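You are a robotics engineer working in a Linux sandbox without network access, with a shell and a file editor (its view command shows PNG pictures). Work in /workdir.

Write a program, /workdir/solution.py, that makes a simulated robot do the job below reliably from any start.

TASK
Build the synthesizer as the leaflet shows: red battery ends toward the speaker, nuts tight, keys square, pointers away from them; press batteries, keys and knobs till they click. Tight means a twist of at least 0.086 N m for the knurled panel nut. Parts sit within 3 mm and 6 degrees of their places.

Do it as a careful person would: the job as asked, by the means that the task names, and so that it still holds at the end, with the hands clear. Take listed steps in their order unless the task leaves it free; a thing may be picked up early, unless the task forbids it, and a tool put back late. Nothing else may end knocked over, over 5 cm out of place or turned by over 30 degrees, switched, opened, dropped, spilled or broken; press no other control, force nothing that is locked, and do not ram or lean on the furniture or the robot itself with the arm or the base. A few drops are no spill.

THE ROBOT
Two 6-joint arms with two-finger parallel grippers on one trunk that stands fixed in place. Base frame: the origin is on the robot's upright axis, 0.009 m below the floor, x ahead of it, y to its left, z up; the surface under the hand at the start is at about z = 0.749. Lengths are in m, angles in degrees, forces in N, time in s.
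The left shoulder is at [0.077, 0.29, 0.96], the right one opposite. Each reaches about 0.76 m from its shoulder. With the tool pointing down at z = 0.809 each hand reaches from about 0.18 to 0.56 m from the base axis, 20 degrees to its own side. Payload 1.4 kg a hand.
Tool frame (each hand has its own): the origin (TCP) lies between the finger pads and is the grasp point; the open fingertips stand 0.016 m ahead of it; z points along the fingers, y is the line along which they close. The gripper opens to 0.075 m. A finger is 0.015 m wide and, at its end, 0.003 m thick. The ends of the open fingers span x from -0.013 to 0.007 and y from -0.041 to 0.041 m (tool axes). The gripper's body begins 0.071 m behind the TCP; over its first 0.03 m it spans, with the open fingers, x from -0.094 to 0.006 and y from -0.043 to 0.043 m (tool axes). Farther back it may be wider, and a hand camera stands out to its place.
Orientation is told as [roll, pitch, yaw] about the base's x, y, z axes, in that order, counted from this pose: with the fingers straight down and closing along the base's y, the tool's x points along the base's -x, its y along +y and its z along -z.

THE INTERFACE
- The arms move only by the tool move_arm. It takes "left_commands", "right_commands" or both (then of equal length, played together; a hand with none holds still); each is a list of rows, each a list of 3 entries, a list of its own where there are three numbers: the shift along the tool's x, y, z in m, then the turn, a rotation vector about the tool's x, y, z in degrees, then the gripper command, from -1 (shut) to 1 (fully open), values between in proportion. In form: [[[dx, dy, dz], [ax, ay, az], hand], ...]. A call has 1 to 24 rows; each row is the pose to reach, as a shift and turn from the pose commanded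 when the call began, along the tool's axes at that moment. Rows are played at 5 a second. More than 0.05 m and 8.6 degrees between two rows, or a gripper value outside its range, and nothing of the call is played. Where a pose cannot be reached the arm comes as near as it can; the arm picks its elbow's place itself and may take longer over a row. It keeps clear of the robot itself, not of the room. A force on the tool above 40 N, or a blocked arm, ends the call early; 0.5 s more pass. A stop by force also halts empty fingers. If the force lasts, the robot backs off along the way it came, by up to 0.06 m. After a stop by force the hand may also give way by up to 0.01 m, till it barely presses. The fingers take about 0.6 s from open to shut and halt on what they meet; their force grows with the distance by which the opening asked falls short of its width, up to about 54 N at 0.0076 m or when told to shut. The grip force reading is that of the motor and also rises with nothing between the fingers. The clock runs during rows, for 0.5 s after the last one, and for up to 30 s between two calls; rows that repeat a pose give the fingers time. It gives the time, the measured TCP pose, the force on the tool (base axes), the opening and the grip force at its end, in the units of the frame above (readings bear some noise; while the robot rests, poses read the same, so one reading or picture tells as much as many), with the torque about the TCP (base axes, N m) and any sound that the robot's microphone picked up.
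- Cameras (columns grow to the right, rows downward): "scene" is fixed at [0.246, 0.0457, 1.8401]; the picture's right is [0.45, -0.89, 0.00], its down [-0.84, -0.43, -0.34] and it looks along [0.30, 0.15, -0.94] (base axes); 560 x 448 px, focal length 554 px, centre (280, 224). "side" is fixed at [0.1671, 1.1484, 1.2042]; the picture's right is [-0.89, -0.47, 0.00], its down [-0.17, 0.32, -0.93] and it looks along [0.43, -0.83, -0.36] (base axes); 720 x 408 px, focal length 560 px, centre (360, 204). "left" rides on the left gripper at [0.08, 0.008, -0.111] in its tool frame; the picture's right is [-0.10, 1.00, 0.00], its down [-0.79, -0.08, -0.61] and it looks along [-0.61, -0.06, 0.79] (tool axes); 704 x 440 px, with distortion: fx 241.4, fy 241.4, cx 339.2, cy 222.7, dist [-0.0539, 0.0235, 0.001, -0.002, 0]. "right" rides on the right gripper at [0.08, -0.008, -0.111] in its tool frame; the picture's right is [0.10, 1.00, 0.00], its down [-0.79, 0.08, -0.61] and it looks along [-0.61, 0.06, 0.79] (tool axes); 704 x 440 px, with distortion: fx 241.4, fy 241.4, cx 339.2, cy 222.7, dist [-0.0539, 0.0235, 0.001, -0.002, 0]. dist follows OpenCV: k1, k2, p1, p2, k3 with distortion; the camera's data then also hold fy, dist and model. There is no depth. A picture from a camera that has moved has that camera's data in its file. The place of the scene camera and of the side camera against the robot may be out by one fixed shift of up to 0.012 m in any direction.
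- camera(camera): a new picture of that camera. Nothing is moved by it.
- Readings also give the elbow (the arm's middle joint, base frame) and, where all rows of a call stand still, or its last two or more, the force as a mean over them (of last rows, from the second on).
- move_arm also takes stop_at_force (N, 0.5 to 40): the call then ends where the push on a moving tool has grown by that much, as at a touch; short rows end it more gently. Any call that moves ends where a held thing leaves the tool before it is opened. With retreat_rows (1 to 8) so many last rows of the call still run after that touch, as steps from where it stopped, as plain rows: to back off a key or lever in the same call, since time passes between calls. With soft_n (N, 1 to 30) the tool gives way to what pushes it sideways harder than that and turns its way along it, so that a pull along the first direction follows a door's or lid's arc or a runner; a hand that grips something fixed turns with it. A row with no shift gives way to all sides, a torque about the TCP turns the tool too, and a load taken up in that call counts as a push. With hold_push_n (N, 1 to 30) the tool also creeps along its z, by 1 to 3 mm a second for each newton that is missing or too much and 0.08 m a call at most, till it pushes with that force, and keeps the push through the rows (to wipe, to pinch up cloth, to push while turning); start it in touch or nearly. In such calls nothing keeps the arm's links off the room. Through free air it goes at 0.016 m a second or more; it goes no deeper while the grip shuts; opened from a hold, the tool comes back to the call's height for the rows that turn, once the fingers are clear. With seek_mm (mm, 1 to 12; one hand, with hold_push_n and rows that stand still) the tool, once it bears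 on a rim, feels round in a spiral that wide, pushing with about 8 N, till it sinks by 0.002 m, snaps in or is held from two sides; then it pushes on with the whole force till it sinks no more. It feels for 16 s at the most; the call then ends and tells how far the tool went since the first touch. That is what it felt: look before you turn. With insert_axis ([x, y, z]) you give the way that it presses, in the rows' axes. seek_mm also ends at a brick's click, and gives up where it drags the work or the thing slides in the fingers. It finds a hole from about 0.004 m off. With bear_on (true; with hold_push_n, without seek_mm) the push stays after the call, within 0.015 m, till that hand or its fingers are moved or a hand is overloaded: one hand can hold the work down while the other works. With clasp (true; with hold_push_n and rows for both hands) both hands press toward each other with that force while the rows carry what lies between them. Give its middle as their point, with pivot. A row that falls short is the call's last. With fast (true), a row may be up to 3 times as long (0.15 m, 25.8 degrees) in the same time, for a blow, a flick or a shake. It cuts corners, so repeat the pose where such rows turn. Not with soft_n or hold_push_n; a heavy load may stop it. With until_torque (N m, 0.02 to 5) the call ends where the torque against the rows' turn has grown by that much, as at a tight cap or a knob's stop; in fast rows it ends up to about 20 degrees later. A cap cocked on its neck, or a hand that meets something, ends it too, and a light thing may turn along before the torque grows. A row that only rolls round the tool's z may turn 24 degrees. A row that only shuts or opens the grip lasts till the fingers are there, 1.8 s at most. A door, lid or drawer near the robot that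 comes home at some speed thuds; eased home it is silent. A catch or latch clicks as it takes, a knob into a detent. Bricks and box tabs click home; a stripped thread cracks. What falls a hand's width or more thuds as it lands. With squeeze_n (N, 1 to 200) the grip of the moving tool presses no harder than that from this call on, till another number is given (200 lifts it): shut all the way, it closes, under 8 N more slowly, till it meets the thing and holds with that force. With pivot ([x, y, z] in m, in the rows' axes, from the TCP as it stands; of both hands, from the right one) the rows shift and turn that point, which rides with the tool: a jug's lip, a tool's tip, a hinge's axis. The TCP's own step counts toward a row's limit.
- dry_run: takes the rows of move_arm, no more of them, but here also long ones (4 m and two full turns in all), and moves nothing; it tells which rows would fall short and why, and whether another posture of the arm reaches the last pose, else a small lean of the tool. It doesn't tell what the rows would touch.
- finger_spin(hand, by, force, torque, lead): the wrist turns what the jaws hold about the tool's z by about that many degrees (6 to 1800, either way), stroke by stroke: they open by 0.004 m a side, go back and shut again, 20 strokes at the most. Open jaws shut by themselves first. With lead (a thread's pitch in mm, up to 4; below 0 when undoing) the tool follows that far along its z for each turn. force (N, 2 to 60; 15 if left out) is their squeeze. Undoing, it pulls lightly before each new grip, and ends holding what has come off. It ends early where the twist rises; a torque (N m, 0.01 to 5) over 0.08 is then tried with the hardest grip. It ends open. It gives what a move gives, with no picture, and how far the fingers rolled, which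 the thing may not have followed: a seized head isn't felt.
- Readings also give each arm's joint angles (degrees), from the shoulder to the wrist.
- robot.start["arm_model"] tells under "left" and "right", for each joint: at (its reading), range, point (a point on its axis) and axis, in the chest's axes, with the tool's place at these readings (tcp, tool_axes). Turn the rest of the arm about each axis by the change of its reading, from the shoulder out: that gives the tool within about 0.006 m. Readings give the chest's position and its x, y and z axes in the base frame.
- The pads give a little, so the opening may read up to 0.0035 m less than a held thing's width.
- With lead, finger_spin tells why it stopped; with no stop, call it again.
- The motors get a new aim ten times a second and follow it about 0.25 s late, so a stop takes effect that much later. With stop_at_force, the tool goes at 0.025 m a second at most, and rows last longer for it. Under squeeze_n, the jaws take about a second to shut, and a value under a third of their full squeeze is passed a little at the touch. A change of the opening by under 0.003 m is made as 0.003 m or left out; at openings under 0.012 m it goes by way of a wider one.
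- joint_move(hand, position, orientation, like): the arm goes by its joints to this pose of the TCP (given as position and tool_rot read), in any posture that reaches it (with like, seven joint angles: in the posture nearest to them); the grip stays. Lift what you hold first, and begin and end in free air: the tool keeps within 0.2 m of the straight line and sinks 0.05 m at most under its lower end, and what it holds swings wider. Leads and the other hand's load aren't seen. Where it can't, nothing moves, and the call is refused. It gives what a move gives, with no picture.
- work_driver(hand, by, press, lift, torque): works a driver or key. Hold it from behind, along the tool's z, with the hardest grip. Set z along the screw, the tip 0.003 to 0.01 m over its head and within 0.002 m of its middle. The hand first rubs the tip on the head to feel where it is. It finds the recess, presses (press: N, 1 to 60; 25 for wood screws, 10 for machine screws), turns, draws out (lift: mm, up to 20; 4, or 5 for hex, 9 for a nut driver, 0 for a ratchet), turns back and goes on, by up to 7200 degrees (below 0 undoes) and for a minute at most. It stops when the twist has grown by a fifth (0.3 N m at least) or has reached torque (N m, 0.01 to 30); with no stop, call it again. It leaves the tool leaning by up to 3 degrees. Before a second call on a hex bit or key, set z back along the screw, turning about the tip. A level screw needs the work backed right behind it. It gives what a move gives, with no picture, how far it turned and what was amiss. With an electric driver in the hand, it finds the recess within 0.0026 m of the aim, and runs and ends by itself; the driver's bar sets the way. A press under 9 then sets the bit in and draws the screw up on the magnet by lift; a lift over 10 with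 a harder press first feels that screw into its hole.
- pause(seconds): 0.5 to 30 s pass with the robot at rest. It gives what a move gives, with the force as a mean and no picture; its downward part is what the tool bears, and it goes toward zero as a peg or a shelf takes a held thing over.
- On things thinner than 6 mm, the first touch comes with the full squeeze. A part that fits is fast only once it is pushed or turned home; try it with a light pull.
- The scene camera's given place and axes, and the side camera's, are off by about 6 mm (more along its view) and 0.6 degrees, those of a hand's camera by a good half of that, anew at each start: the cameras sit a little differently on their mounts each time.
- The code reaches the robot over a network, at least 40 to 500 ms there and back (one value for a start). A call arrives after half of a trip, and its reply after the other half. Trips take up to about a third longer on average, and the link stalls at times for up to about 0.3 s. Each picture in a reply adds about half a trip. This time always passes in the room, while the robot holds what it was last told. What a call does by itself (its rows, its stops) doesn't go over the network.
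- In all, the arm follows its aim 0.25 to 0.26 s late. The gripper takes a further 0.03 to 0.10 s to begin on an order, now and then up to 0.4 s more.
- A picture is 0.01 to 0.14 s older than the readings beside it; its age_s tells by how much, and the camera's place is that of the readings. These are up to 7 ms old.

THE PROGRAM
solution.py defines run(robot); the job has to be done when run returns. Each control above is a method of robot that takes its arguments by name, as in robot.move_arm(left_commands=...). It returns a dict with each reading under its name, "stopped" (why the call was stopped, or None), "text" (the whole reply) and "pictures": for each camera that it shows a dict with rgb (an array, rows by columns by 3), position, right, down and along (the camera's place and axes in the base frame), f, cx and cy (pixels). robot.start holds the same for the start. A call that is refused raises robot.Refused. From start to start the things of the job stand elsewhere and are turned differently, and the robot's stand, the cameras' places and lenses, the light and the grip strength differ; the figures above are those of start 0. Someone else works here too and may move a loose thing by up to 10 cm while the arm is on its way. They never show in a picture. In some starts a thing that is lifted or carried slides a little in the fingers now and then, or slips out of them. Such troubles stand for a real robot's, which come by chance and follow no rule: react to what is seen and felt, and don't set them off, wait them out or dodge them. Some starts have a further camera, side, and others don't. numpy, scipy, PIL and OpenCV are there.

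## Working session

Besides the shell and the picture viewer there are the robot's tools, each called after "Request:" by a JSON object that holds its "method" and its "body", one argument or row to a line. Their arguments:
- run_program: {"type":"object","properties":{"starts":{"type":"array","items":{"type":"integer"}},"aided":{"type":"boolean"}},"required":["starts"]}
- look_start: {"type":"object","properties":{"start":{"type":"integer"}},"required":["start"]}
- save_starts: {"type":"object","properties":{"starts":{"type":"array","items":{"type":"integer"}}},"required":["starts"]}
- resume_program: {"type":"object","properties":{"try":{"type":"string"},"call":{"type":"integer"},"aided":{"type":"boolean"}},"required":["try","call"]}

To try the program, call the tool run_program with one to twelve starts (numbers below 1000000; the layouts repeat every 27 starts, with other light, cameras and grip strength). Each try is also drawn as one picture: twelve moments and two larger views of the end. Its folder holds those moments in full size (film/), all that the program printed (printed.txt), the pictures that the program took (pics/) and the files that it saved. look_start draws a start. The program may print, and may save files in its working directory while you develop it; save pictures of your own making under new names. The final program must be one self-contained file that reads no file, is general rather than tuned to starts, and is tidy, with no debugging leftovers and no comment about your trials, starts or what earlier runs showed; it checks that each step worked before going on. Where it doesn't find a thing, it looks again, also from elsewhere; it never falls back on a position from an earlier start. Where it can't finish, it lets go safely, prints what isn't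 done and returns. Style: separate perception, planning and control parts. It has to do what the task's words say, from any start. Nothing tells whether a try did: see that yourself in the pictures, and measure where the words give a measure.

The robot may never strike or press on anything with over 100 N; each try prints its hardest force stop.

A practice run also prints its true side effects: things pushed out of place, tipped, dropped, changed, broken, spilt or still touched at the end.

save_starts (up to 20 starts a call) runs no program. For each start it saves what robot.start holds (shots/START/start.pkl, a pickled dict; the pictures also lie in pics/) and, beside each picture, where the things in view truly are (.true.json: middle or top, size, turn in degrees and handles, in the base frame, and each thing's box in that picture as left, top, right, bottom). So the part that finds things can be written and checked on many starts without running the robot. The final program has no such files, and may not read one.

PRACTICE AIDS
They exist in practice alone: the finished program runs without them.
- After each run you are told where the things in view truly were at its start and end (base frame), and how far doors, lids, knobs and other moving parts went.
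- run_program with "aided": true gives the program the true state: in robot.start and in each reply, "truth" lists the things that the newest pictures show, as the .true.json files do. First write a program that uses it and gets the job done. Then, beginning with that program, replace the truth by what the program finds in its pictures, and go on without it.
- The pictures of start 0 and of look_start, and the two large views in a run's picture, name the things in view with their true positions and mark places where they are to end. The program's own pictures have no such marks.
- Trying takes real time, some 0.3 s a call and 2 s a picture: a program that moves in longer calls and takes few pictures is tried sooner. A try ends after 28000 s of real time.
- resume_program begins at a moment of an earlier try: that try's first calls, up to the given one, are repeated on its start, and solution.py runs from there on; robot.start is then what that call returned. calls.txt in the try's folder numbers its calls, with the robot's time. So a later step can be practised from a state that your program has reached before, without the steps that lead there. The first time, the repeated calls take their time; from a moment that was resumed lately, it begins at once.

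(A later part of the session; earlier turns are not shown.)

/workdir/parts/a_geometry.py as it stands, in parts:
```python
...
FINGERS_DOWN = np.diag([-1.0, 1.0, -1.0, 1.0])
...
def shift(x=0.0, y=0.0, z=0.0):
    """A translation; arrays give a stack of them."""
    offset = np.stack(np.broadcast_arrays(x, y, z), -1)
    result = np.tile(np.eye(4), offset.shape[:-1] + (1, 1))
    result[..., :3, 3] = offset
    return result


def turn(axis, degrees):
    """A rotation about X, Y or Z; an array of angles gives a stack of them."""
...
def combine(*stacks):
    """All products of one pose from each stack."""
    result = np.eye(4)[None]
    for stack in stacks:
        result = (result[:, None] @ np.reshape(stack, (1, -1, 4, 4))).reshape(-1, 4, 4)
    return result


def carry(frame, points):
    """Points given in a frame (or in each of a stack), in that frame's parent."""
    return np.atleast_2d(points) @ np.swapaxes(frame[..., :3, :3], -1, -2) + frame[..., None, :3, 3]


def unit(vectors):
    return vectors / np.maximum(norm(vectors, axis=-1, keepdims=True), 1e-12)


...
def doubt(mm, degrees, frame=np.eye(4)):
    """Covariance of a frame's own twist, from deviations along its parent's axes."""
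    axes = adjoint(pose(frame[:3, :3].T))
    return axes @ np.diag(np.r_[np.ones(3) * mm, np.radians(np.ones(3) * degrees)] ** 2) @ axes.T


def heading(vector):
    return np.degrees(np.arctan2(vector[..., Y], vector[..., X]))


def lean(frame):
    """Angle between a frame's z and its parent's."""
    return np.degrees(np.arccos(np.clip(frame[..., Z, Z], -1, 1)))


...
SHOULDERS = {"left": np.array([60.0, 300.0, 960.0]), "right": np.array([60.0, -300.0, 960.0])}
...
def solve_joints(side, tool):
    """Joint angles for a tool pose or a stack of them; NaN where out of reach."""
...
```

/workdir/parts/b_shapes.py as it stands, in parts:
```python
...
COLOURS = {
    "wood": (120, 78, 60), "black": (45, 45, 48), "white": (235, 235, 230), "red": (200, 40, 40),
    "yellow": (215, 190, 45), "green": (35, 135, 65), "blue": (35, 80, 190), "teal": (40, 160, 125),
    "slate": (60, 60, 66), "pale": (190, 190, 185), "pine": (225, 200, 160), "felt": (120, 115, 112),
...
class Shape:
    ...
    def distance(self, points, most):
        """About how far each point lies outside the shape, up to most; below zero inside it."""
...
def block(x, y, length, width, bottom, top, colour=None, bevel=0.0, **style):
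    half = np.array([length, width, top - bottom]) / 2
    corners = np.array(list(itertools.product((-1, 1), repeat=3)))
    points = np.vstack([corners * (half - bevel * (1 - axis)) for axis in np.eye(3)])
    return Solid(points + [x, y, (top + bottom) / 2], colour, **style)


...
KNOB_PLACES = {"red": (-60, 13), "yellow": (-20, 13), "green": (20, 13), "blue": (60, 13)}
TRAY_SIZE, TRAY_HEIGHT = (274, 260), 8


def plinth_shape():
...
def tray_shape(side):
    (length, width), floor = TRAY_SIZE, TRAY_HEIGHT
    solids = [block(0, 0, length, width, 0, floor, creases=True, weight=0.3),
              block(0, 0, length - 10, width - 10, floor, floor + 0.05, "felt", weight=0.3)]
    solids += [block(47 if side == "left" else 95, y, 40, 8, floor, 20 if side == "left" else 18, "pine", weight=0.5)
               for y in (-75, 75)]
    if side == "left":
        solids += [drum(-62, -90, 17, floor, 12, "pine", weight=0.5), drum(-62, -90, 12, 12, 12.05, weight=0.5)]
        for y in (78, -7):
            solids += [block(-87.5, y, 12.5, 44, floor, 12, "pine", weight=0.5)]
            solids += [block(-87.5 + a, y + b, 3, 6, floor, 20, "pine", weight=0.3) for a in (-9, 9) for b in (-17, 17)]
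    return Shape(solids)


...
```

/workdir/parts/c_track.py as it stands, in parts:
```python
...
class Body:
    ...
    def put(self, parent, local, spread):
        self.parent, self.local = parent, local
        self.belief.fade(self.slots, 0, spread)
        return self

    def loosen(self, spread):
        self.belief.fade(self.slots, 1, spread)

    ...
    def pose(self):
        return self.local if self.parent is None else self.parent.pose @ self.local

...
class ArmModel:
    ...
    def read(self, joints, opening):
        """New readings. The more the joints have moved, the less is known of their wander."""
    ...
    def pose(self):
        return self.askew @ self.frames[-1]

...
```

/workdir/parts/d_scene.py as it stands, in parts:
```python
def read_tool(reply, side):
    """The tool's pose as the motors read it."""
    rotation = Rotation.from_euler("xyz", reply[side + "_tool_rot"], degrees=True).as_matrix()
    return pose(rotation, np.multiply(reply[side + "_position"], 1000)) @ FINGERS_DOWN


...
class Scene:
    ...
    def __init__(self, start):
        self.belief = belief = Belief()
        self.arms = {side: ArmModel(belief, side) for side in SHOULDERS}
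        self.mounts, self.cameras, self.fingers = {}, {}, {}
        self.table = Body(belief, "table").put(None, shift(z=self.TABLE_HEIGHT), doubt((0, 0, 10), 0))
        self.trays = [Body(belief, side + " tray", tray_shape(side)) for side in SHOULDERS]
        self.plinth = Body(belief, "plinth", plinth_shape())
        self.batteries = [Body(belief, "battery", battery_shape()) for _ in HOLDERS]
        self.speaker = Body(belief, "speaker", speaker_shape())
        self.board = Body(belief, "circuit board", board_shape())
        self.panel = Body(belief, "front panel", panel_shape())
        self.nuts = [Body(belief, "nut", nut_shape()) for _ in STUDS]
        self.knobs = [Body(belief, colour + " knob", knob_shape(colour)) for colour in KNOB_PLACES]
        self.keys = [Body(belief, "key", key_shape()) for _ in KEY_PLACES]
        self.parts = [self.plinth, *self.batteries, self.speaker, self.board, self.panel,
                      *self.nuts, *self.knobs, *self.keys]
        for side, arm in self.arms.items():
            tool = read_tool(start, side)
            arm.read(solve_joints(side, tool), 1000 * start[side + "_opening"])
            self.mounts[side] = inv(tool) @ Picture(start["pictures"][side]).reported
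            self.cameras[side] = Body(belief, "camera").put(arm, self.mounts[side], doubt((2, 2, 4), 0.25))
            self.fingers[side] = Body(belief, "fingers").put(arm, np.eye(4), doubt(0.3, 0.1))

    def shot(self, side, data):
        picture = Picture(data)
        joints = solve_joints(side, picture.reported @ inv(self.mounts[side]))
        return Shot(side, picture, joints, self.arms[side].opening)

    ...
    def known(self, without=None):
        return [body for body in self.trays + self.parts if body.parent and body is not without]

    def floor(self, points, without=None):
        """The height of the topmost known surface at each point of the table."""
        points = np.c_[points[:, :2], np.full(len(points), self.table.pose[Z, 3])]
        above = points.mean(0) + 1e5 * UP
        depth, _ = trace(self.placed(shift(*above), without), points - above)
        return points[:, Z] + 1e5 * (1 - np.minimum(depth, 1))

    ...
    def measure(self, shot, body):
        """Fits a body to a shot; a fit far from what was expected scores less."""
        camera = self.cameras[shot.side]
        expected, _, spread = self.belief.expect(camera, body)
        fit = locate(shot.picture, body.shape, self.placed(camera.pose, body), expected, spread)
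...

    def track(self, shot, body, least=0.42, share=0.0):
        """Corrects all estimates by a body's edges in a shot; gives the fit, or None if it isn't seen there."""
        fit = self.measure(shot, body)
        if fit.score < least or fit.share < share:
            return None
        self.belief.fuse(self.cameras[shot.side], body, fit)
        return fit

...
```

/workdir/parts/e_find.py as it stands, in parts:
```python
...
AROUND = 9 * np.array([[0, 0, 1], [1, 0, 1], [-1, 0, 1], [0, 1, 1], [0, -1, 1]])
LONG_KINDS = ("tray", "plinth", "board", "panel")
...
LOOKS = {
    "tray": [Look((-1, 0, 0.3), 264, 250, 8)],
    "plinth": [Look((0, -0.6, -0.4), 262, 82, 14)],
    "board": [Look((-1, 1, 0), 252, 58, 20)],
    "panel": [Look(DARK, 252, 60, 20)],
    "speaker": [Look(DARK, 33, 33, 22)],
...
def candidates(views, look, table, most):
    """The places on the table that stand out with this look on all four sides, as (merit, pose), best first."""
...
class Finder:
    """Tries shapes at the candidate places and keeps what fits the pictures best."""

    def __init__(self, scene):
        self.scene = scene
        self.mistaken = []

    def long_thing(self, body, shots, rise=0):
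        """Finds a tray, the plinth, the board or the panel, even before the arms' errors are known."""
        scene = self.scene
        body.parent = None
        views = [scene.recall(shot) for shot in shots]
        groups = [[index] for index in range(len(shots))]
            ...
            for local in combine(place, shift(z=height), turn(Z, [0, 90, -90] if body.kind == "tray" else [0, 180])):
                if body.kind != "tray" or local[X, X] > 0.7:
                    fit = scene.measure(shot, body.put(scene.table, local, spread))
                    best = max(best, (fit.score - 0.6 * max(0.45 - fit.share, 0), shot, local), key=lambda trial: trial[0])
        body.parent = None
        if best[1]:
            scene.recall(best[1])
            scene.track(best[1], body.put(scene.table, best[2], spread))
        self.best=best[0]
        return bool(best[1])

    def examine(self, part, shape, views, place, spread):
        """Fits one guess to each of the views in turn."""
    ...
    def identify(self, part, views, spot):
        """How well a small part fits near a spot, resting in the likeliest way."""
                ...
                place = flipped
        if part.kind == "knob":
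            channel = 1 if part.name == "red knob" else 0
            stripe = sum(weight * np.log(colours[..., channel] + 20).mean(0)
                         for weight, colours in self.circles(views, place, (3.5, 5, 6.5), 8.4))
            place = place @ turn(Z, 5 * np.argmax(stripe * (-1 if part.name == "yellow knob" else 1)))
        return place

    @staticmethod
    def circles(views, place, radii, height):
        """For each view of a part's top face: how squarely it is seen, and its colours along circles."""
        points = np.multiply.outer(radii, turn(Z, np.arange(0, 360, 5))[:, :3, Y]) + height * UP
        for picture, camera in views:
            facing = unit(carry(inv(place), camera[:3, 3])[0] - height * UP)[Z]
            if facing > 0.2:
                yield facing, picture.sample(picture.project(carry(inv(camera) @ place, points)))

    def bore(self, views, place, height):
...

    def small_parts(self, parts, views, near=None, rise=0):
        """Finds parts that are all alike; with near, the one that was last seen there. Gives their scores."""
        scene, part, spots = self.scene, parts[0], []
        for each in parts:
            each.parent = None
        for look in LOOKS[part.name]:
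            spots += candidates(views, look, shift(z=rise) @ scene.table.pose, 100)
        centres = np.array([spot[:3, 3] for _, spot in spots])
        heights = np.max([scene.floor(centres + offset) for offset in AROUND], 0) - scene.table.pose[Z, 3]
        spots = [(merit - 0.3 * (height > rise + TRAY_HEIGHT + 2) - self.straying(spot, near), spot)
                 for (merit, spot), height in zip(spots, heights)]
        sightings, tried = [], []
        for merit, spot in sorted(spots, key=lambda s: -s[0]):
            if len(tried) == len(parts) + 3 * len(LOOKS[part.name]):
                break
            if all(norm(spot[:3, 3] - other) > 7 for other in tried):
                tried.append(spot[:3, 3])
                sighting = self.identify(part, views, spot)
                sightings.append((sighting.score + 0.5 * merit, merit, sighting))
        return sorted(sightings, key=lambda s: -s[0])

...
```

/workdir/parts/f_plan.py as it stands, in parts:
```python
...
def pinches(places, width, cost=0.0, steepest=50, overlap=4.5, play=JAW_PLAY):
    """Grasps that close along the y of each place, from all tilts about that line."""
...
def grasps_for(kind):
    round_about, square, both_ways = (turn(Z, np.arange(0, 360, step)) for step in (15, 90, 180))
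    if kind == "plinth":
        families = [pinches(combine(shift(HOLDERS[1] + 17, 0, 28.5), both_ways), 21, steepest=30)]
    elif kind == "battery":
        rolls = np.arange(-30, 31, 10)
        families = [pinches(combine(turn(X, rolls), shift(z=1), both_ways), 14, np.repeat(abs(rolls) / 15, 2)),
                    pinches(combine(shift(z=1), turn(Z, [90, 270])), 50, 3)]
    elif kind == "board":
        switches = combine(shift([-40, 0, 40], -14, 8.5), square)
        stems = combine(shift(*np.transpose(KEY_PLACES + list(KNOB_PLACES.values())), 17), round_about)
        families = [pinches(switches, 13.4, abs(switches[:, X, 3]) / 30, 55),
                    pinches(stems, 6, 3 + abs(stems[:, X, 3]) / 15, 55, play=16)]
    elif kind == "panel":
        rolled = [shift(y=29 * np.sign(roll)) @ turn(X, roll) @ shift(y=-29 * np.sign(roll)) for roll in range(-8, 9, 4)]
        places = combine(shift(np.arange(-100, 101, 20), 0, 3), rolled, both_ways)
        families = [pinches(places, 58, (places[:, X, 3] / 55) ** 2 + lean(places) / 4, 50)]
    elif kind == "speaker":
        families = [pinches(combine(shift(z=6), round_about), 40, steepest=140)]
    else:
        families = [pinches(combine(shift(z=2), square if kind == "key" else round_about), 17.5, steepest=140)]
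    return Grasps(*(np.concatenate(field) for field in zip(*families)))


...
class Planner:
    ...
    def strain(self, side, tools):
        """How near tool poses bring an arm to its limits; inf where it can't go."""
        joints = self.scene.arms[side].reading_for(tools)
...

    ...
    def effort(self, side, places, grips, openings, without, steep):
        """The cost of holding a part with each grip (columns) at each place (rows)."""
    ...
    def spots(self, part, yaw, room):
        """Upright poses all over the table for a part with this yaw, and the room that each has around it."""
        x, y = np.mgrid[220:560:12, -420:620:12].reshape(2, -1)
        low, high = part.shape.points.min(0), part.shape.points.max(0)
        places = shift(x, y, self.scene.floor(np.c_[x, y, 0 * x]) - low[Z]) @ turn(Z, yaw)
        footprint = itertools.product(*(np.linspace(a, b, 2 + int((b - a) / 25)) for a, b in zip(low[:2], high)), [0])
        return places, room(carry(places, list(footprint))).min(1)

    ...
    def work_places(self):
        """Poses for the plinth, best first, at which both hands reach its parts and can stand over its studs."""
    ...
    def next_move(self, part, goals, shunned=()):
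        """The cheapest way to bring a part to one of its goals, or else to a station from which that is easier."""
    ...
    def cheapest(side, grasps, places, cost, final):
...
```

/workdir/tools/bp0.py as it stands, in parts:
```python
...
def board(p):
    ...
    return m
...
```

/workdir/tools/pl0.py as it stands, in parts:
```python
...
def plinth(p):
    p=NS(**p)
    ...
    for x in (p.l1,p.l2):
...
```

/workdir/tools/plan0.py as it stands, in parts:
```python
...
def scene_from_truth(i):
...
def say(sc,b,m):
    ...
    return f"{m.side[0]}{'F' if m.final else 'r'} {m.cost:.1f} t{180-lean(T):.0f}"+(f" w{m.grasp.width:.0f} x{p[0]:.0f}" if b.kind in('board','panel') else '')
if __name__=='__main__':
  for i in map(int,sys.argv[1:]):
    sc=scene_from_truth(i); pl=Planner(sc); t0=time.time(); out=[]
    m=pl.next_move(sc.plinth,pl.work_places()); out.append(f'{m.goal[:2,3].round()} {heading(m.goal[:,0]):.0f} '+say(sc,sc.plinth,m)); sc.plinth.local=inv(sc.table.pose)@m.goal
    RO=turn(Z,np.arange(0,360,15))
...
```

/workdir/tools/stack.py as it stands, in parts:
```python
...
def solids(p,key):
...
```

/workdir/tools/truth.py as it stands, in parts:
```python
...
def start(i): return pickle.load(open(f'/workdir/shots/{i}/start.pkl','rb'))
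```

```bash
cd /workdir && python - <<'E'
s=open('parts/b_shapes.py').read()
s=s.replace('"red": (200, 40, 40)','"red": (200, 58, 50)').replace('"green": (35, 135, 65)','"green": (65, 145, 76)').replace('"teal": (40, 160, 125)','"teal": (72, 168, 133)').replace('"blue": (35, 80, 190)','"blue": (55, 90, 185)')
open('parts/b_shapes.py','w').write(s)

s=open('parts/d_scene.py').read()
s=s.replace('''        for side, arm in self.arms.items():
            tool = read_tool(start, side)
            arm.read(solve_joints(side, tool), 1000 * start[side + "_opening"])
            self.mounts[side] = inv(tool) @''','''        self.readings = start
        self.catch_up()
        for side, arm in self.arms.items():
            self.mounts[side] = inv(read_tool(start, side)) @''')
s=s.replace('''    def shot(self''','''    def catch_up(self):
        """Sets the arms' models to the latest readings."""
        for side, arm in self.arms.items():
            arm.read(solve_joints(side, read_tool(self.readings, side)), 1000 * self.readings[side + "_opening"])

    def shot(self''')
s=s.replace('''    def floor(self''','''    def layers(self):
        """The plinth and the long parts on it, topmost first."""
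        return [body for body in (self.panel, self.board) if body.parent is self.plinth] + [self.plinth]

    def floor(self''')
s=s.replace('''    def track(self, shot, body, least=0.42, share=0.0):
        """Corrects all estimates by a body's edges in a shot; gives the fit, or None if it isn't seen there."""
        fit = self.measure(shot, body)
''','''    def track(self, shot, body, least=0.42, share=0.0, leeway=None):
        """Corrects all estimates by a body's edges in a shot; gives the fit, or None if it isn't seen there.

        The leeway is how far the body may have moved; that is granted only where it fits clearly better.
        """
        fit = self.measure(shot, body)
        if leeway is not None:
            body.loosen(leeway)
            elsewhere = self.measure(shot, body)
            if elsewhere.score > max(fit.score + 0.07, least) and elsewhere.share > max(0.7 * fit.share, share):
                fit = elsewhere
            else:
                body.loosen(-leeway)
''')
open('parts/d_scene.py','w').write(s)

s=open('parts/e_find.py').read()
s=s.replace("        self.best=best[0]\n","")
a=s.index('    def small_parts')
s=s[:a]+'''    def sightings(self, part, views, count, near, rise):
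        """Tries a small part at the spots that look most like it, lying that high above the table."""
        scene, found = self.scene, []
        spots = sum((candidates(views, look, shift(z=rise) @ scene.table.pose, 100) for look in LOOKS[part.name]), [])
        if not spots:
            return found
        centres = np.array([spot[:3, 3] for _, spot in spots])
        heights = np.max([scene.floor(centres + offset) for offset in AROUND], 0) - centres[:, Z]
        merits = np.array([merit for merit, _ in spots]) - 0.3 * (abs(heights) > TRAY_HEIGHT + 2)
        if near is not None:
            merits -= np.minimum(norm((centres - near)[:, :2], axis=1) / 600, 0.2)
        for wrong in self.mistaken:
            merits -= 0.3 * (norm((centres - wrong)[:, :2], axis=1) < 12)
        for _ in range(count + 1 + len(LOOKS[part.name])):
            best = merits.argmax()
            if merits[best] > 0.15:
                sighting = self.identify(part, views, spots[best][1])
                found.append(sighting._replace(score=sighting.score + 0.5 * (merits[best] - 0.55)))
                merits[norm(centres - centres[best], axis=1) < 8] = 0
        return found

    def small_parts(self, parts, views, guesses=()):
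        """Finds parts that are all alike; guesses are poses at which the first of them is expected."""
        scene, part, missing = self.scene, parts[0], list(parts)
        near = part.pose[:3, 3] if part.parent else None
        for each in parts:
            each.parent = None
        found = self.sightings(part, views, len(parts), near, 0)
        found += [self.examine(part, part.shape, views, guess, doubt(1.5, 5)) for guess in guesses]
        if sum(sighting.score > self.SURE for sighting in found) < len(parts):
            top = scene.layers()[0]
            found += self.sightings(part, views, 1, near, top.shape.solids[0].points[:, Z].max() + top.local[Z, 3] - 4)
        for score, place, spread in sorted(found, key=lambda sighting: -sighting.score):
            gaps = [body.shape.distance(carry(inv(body.pose), place[:3, 3]), 9)[0]
                    for body in scene.known() if body.kind not in LONG_KINDS]
            if missing and score > self.LEAST and min(gaps, default=9) > 3:
                spread = spread + doubt((2, 2, 0.3), (0.3, 0.3, 3), place)
                missing.pop(0).put(scene.table, inv(scene.table.pose) @ place, spread)
        return not missing
'''
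s=s.replace('''fits the pictures best."""

''','''fits the pictures best."""
    LEAST, SURE = 0.33, 0.45

''')
open('parts/e_find.py','w').write(s)

s=open('parts/f_plan.py').read()
s=s.replace("0, 28.5), both_ways)","0, 26.5), both_ways)").replace("self.scene.floor(np.c_[x, y, 0 * x])","self.scene.floor(np.c_[x, y], part)")
s=s.replace('''        families = [pinches(places, 58, (places[:, X, 3] / 55) ** 2 + lean(places) / 4, 50)]
''','''        flat = combine(shift(np.arange(-60, 61, 20), 0, 3), both_ways)
        families = [pinches(places, 58, (places[:, X, 3] / 55) ** 2 + lean(places) / 4, 50),
                    pinches(flat, 58, 2 + (flat[:, X, 3] / 45) ** 2, 0, overlap=2.5)]
''')
a=s.index('    def tug'); b=s.index('    @staticmethod\n    def cheapest')
s=s[:a]+'''    def slide(self, part, goals):
        """Where a flat part is easier to take after a short slide on its rests, and how the fingertips slide it."""
        grasps = grasps_for(part.kind)
        x, y = np.mgrid[-36:37:18, -10:11:10].reshape(2, -1)
        changes = combine(shift(x, y), turn(Z, [-10, 0, 10]))
        targets, gain = part.pose @ changes, np.inf
        for side in SHOULDERS:
            finish = self.effort(side, goals, grasps.grips, grasps.opening - 4, part, 22).min(0) + grasps.cost
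            able = finish < 12
            take = self.effort(side, targets, grasps.grips[able], grasps.opening[able], part, 45)
            gain = np.minimum(gain, (take + finish[able]).min(1, initial=30))
        gain += norm(carry(changes, part.shape.centres) - part.shape.centres, axis=2).mean(1) / 40
        for body in self.scene.known(part):
            if body.kind != "tray":
                points = carry(inv(targets) @ body.pose, body.shape.points) * [1, 1, 0]
                gain += part.shape.distance(points.reshape(-1, 3), 2).reshape(len(targets), -1).min(1) * -0.3 + 0.6
        off_rests = abs(carry(inv(self.scene.trays[1].pose), targets[:, :3, 3]) - PANEL_REST)[:, :2] - [12, 48]
        gain += off_rests.clip(0).sum(1) * (off_rests.max(1).min() < 0)
        x, y = np.mgrid[-30:31:15, -16:17:8].reshape(2, -1)
        touches = pinches(combine(shift(x, y, 3), turn(Z, range(0, 360, 15))), 0, overlap=-3, play=30)
        ends = np.array([part.pose, targets[gain.argmin()]])
        moves = [self.cheapest(side, touches, ends[1:], norm(touches.grips[None, :, :2, 3] / [40, 15], axis=2)
                               + self.effort(side, ends, touches.grips, 30, part, 45).sum(0), False) for side in SHOULDERS]
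        move = min(moves, key=lambda option: option.cost)
        return move._replace(cost=gain.min() + move.cost / 10)

    def vantage(self, side, target, swing):
        """A tool pose, turned by about swing, from which the camera sees a point well; and its cost."""
        height = max(self.scene.table.pose[Z, 3] + 100, target[Z] + 65)
        turns = np.array([1, 0.6, 0.3, 0]) * swing
        stands = combine(shift(*target[:2], height), turn(Z, heading(target - SHOULDERS[side])), shift(range(-240, 41, 20)))
        tools = np.array([combine(stands, turn(Y, range(-36, 13, 6)), turn(Z, angle), shift(30), FINGERS_DOWN)
                          for angle in turns])
        seen = carry(inv(tools @ self.scene.mounts[side]), target)[..., 0, :]
        cost = (self.strain(side, tools) + norm(seen, axis=-1) / 100 + 2 * norm(unit(seen)[..., :2] - [0, -0.35], axis=-1)
                + abs(turns - swing)[:, None] / 40)
        return cost.min(), tools.reshape(-1, 4, 4)[cost.argmin()]

'''+s[b:]
open('parts/f_plan.py','w').write(s)
s=open('parts/b_shapes.py').read()
s=s.replace("TRAY_SIZE, TRAY_HEIGHT = (274, 260), 8\n","TRAY_SIZE, TRAY_HEIGHT = (274, 260), 8\nBOARD_REST, PANEL_REST = (47, 0, 20), (95, 0, 18)\n")
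s=s.replace('''    solids += [block(47 if side == "left" else 95, y, 40, 8, floor, 20 if side == "left" else 18, "pine", weight=0.5)
               for y in (-75, 75)]
''','''    x, _, top = BOARD_REST if side == "left" else PANEL_REST
    solids += [block(x, y, 40, 8, floor, top, "pine", weight=0.5) for y in (-75, 75)]
''')
open('parts/b_shapes.py','w').write(s)
E
cat > /tmp/v.py <<'E'
exec(open('/workdir/tools/plan0.py').read().split("if __name__")[0])
for i in map(int,sys.argv[1:]):
    sc=scene_from_truth(i); pl=Planner(sc); out=[]
    m=pl.next_move(sc.plinth,pl.work_places()); out.append(f'{m.goal[:2,3].round()} {heading(m.goal[:,0]):.0f} '+say(sc,sc.plinth,m)); sc.plinth.local=inv(sc.table.pose)@m.goal
    m=pl.next_move(sc.board,combine(sc.plinth.pose,shift(z=44))); out.append(say(sc,sc.board,m)); sc.board.put(sc.plinth,shift(z=42.3),doubt(1,1))
    b=sc.panel; G=combine(sc.plinth.pose,shift(z=53.7)); m=pl.next_move(b,G); out.append(say(sc,b,m))
    if m.cost>4:
        t0=time.time(); m=pl.slide(b,G); T=inv(b.pose)@m.goal; out.append('slide '+say(sc,b,m)+f' {T[:2,3].round()} {heading(T[:,0]):.0f} {time.time()-t0:.1f}s'); b.local=b.local@T; m=pl.next_move(b,G); out.append(say(sc,b,m))
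    print(i,' | '.join(out),flush=True)
E
(python /tmp/v.py $(seq 0 13) >/tmp/o1 2>&1 & python /tmp/v.py $(seq 14 26) >/tmp/o2 2>&1; wait); cat /tmp/o1 /tmp/o2
```

```text
0 [340. 156.] -105 lF 0.3 t0 | lr 8.6 t45 w6 x-20 | rF 4.2 t25 w58 x39 | slide rr 2.9 t30 w0 x1 [  0. -10.] -10 0.9s | rF 2.6 t25 w58 x39
1 [328. 180.] -105 lF 0.3 t0 | lF 6.2 t30 w6 x-1 | rF 1.6 t20 w58 x19
2 [292. 276.] -90 lF 0.3 t0 | lF 1.0 t5 w13 x-0 | lF 2.1 t15 w58 x-19
3 [364. 168.] -90 lF 0.7 t5 | lF 3.0 t25 w13 x0 | rF 2.4 t20 w58 x39
4 [328. 264.] -75 lF 0.2 t0 | lF 1.5 t10 w13 x-0 | rF 4.0 t30 w58 x59 | slide rr 4.1 t20 w0 x0 [0. 0.] 0 1.4s | rF 4.0 t30 w58 x59
5 [292. 216.] -90 lF 0.3 t0 | lF 1.7 t15 w13 x1 | rF 1.6 t20 w58 x19
6 [340.  84.] -90 lF 0.2 t0 | lF 4.4 t25 w13 x40 | lF 49.8 t50 w58 x-78 | slide lr 6.4 t45 w0 x-2 [-36. -10.] 10 0.4s | lF 5.3 t25 w58 x-79
7 [304.  96.] -90 lF 0.3 t5 | lF 0.9 t5 w13 x-0 | rF 3.5 t20 w58 x39
8 [292. 156.] -90 lF 0.2 t0 | lF 0.9 t5 w13 x-0 | rF 0.8 t10 w58 x20
9 [340. 132.] -90 lF 1.1 t5 | lF 4.1 t20 w13 x39 | rF 41.2 t36 w58 x19 | slide rr 4.0 t30 w0 x1 [ -0. -10.] -10 0.6s | rF 3.6 t20 w58 x39
10 [292. 228.] -90 lF 0.3 t0 | lr 3.2 t20 w13 x0 | rF 3.9 t25 w58 x39
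11 [352. 168.] -120 lr 2.4 t0 | lF 1.5 t15 w13 x0 | lF 9.4 t35 w58 x-99 | slide rr 5.8 t30 w0 x1 [ 18. -10.] -10 0.6s | rF 5.1 t30 w58 x39
12 [316. 108.] -105 lF 0.6 t0 | lr 3.2 t20 w13 x0 | rF 0.5 t5 w58 x20
13 [316. 228.] -90 lF 0.5 t0 | lr 3.5 t20 w13 x-0 | lF 34.9 t26 w58 x-99 | slide lr 6.7 t45 w0 x-2 [-36. -10.] 10 0.5s | lF 5.5 t35 w58 x-59
14 [376. 228.] -135 lF 0.2 t0 | lr 3.6 t15 w13 x1 | lF 4.2 t15 w58 x-79 | slide rr 3.8 t30 w0 x1 [-18.   0.] 0 0.8s | lF 3.2 t15 w58 x-59
15 [292. 180.] -90 lF 0.9 t5 | lF 2.7 t20 w13 x1 | rF 1.6 t15 w58 x19
16 [304.  36.] -90 lF 0.2 t0 | lF 1.0 t5 w13 x-0 | rF 41.3 t36 w58 x19 | slide rr 4.5 t30 w0 x1 [-18. -10.] -10 0.6s | rF 3.8 t25 w58 x39
17 [388. 276.] -90 lF 0.5 t5 | lr 6.6 t35 w6 x-0 | rF 9.5 t45 w58 x79 | slide rr 5.9 t40 w0 x2 [ -0. -10.] -10 0.5s | rF 5.4 t40 w58 x39
18 [292. 228.] -90 lF 0.6 t0 | lr 3.9 t25 w13 x-0 | rF 2.0 t20 w58 x39
19 [328. 180.] -105 lF 0.2 t0 | lr 5.3 t25 w13 x40 | rF 1.5 t15 w58 x19
20 [400. 276.] -120 lF 0.2 t0 | lF 1.5 t20 w13 x0 | lF inf t50 w58 x-98 | slide lr 6.3 t45 w0 x-2 [-36. -10.] 10 0.4s | lF 5.2 t25 w58 x-59
21 [328.  84.] -105 lF 0.7 t5 | lr 7.0 t45 w6 x-0 | rF 1.7 t20 w58 x19
22 [412.  72.] -105 lF 0.4 t5 | lr 7.6 t45 w6 x-1 | rF 26.7 t13 w58 x100 | slide rr 3.9 t30 w0 x1 [  0. -10.] -10 0.7s | rF 3.5 t20 w58 x39
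23 [376. 204.] -90 lF 0.2 t0 | lF 3.0 t25 w13 x0 | rF 2.5 t25 w58 x39
24 [304. 204.] -90 lF 0.6 t5 | lF 1.2 t5 w13 x-0 | rF 1.4 t15 w58 x39
25 [328. 288.] -75 lF 0.3 t0 | lF 3.0 t10 w13 x40 | lF 4.6 t25 w58 x-39 | slide rr 3.9 t30 w0 x1 [-18. -10.] 0 1.2s | lF 3.3 t16 w58 x-39
26 [328.  12.] -105 lF 1.4 t10 | lr 10.8 t50 w6 x40 | rF 4.5 t30 w58 x39 | slide rr 3.1 t30 w0 x1 [  0. -10.] -10 0.8s | rF 2.7 t25 w58 x39
```

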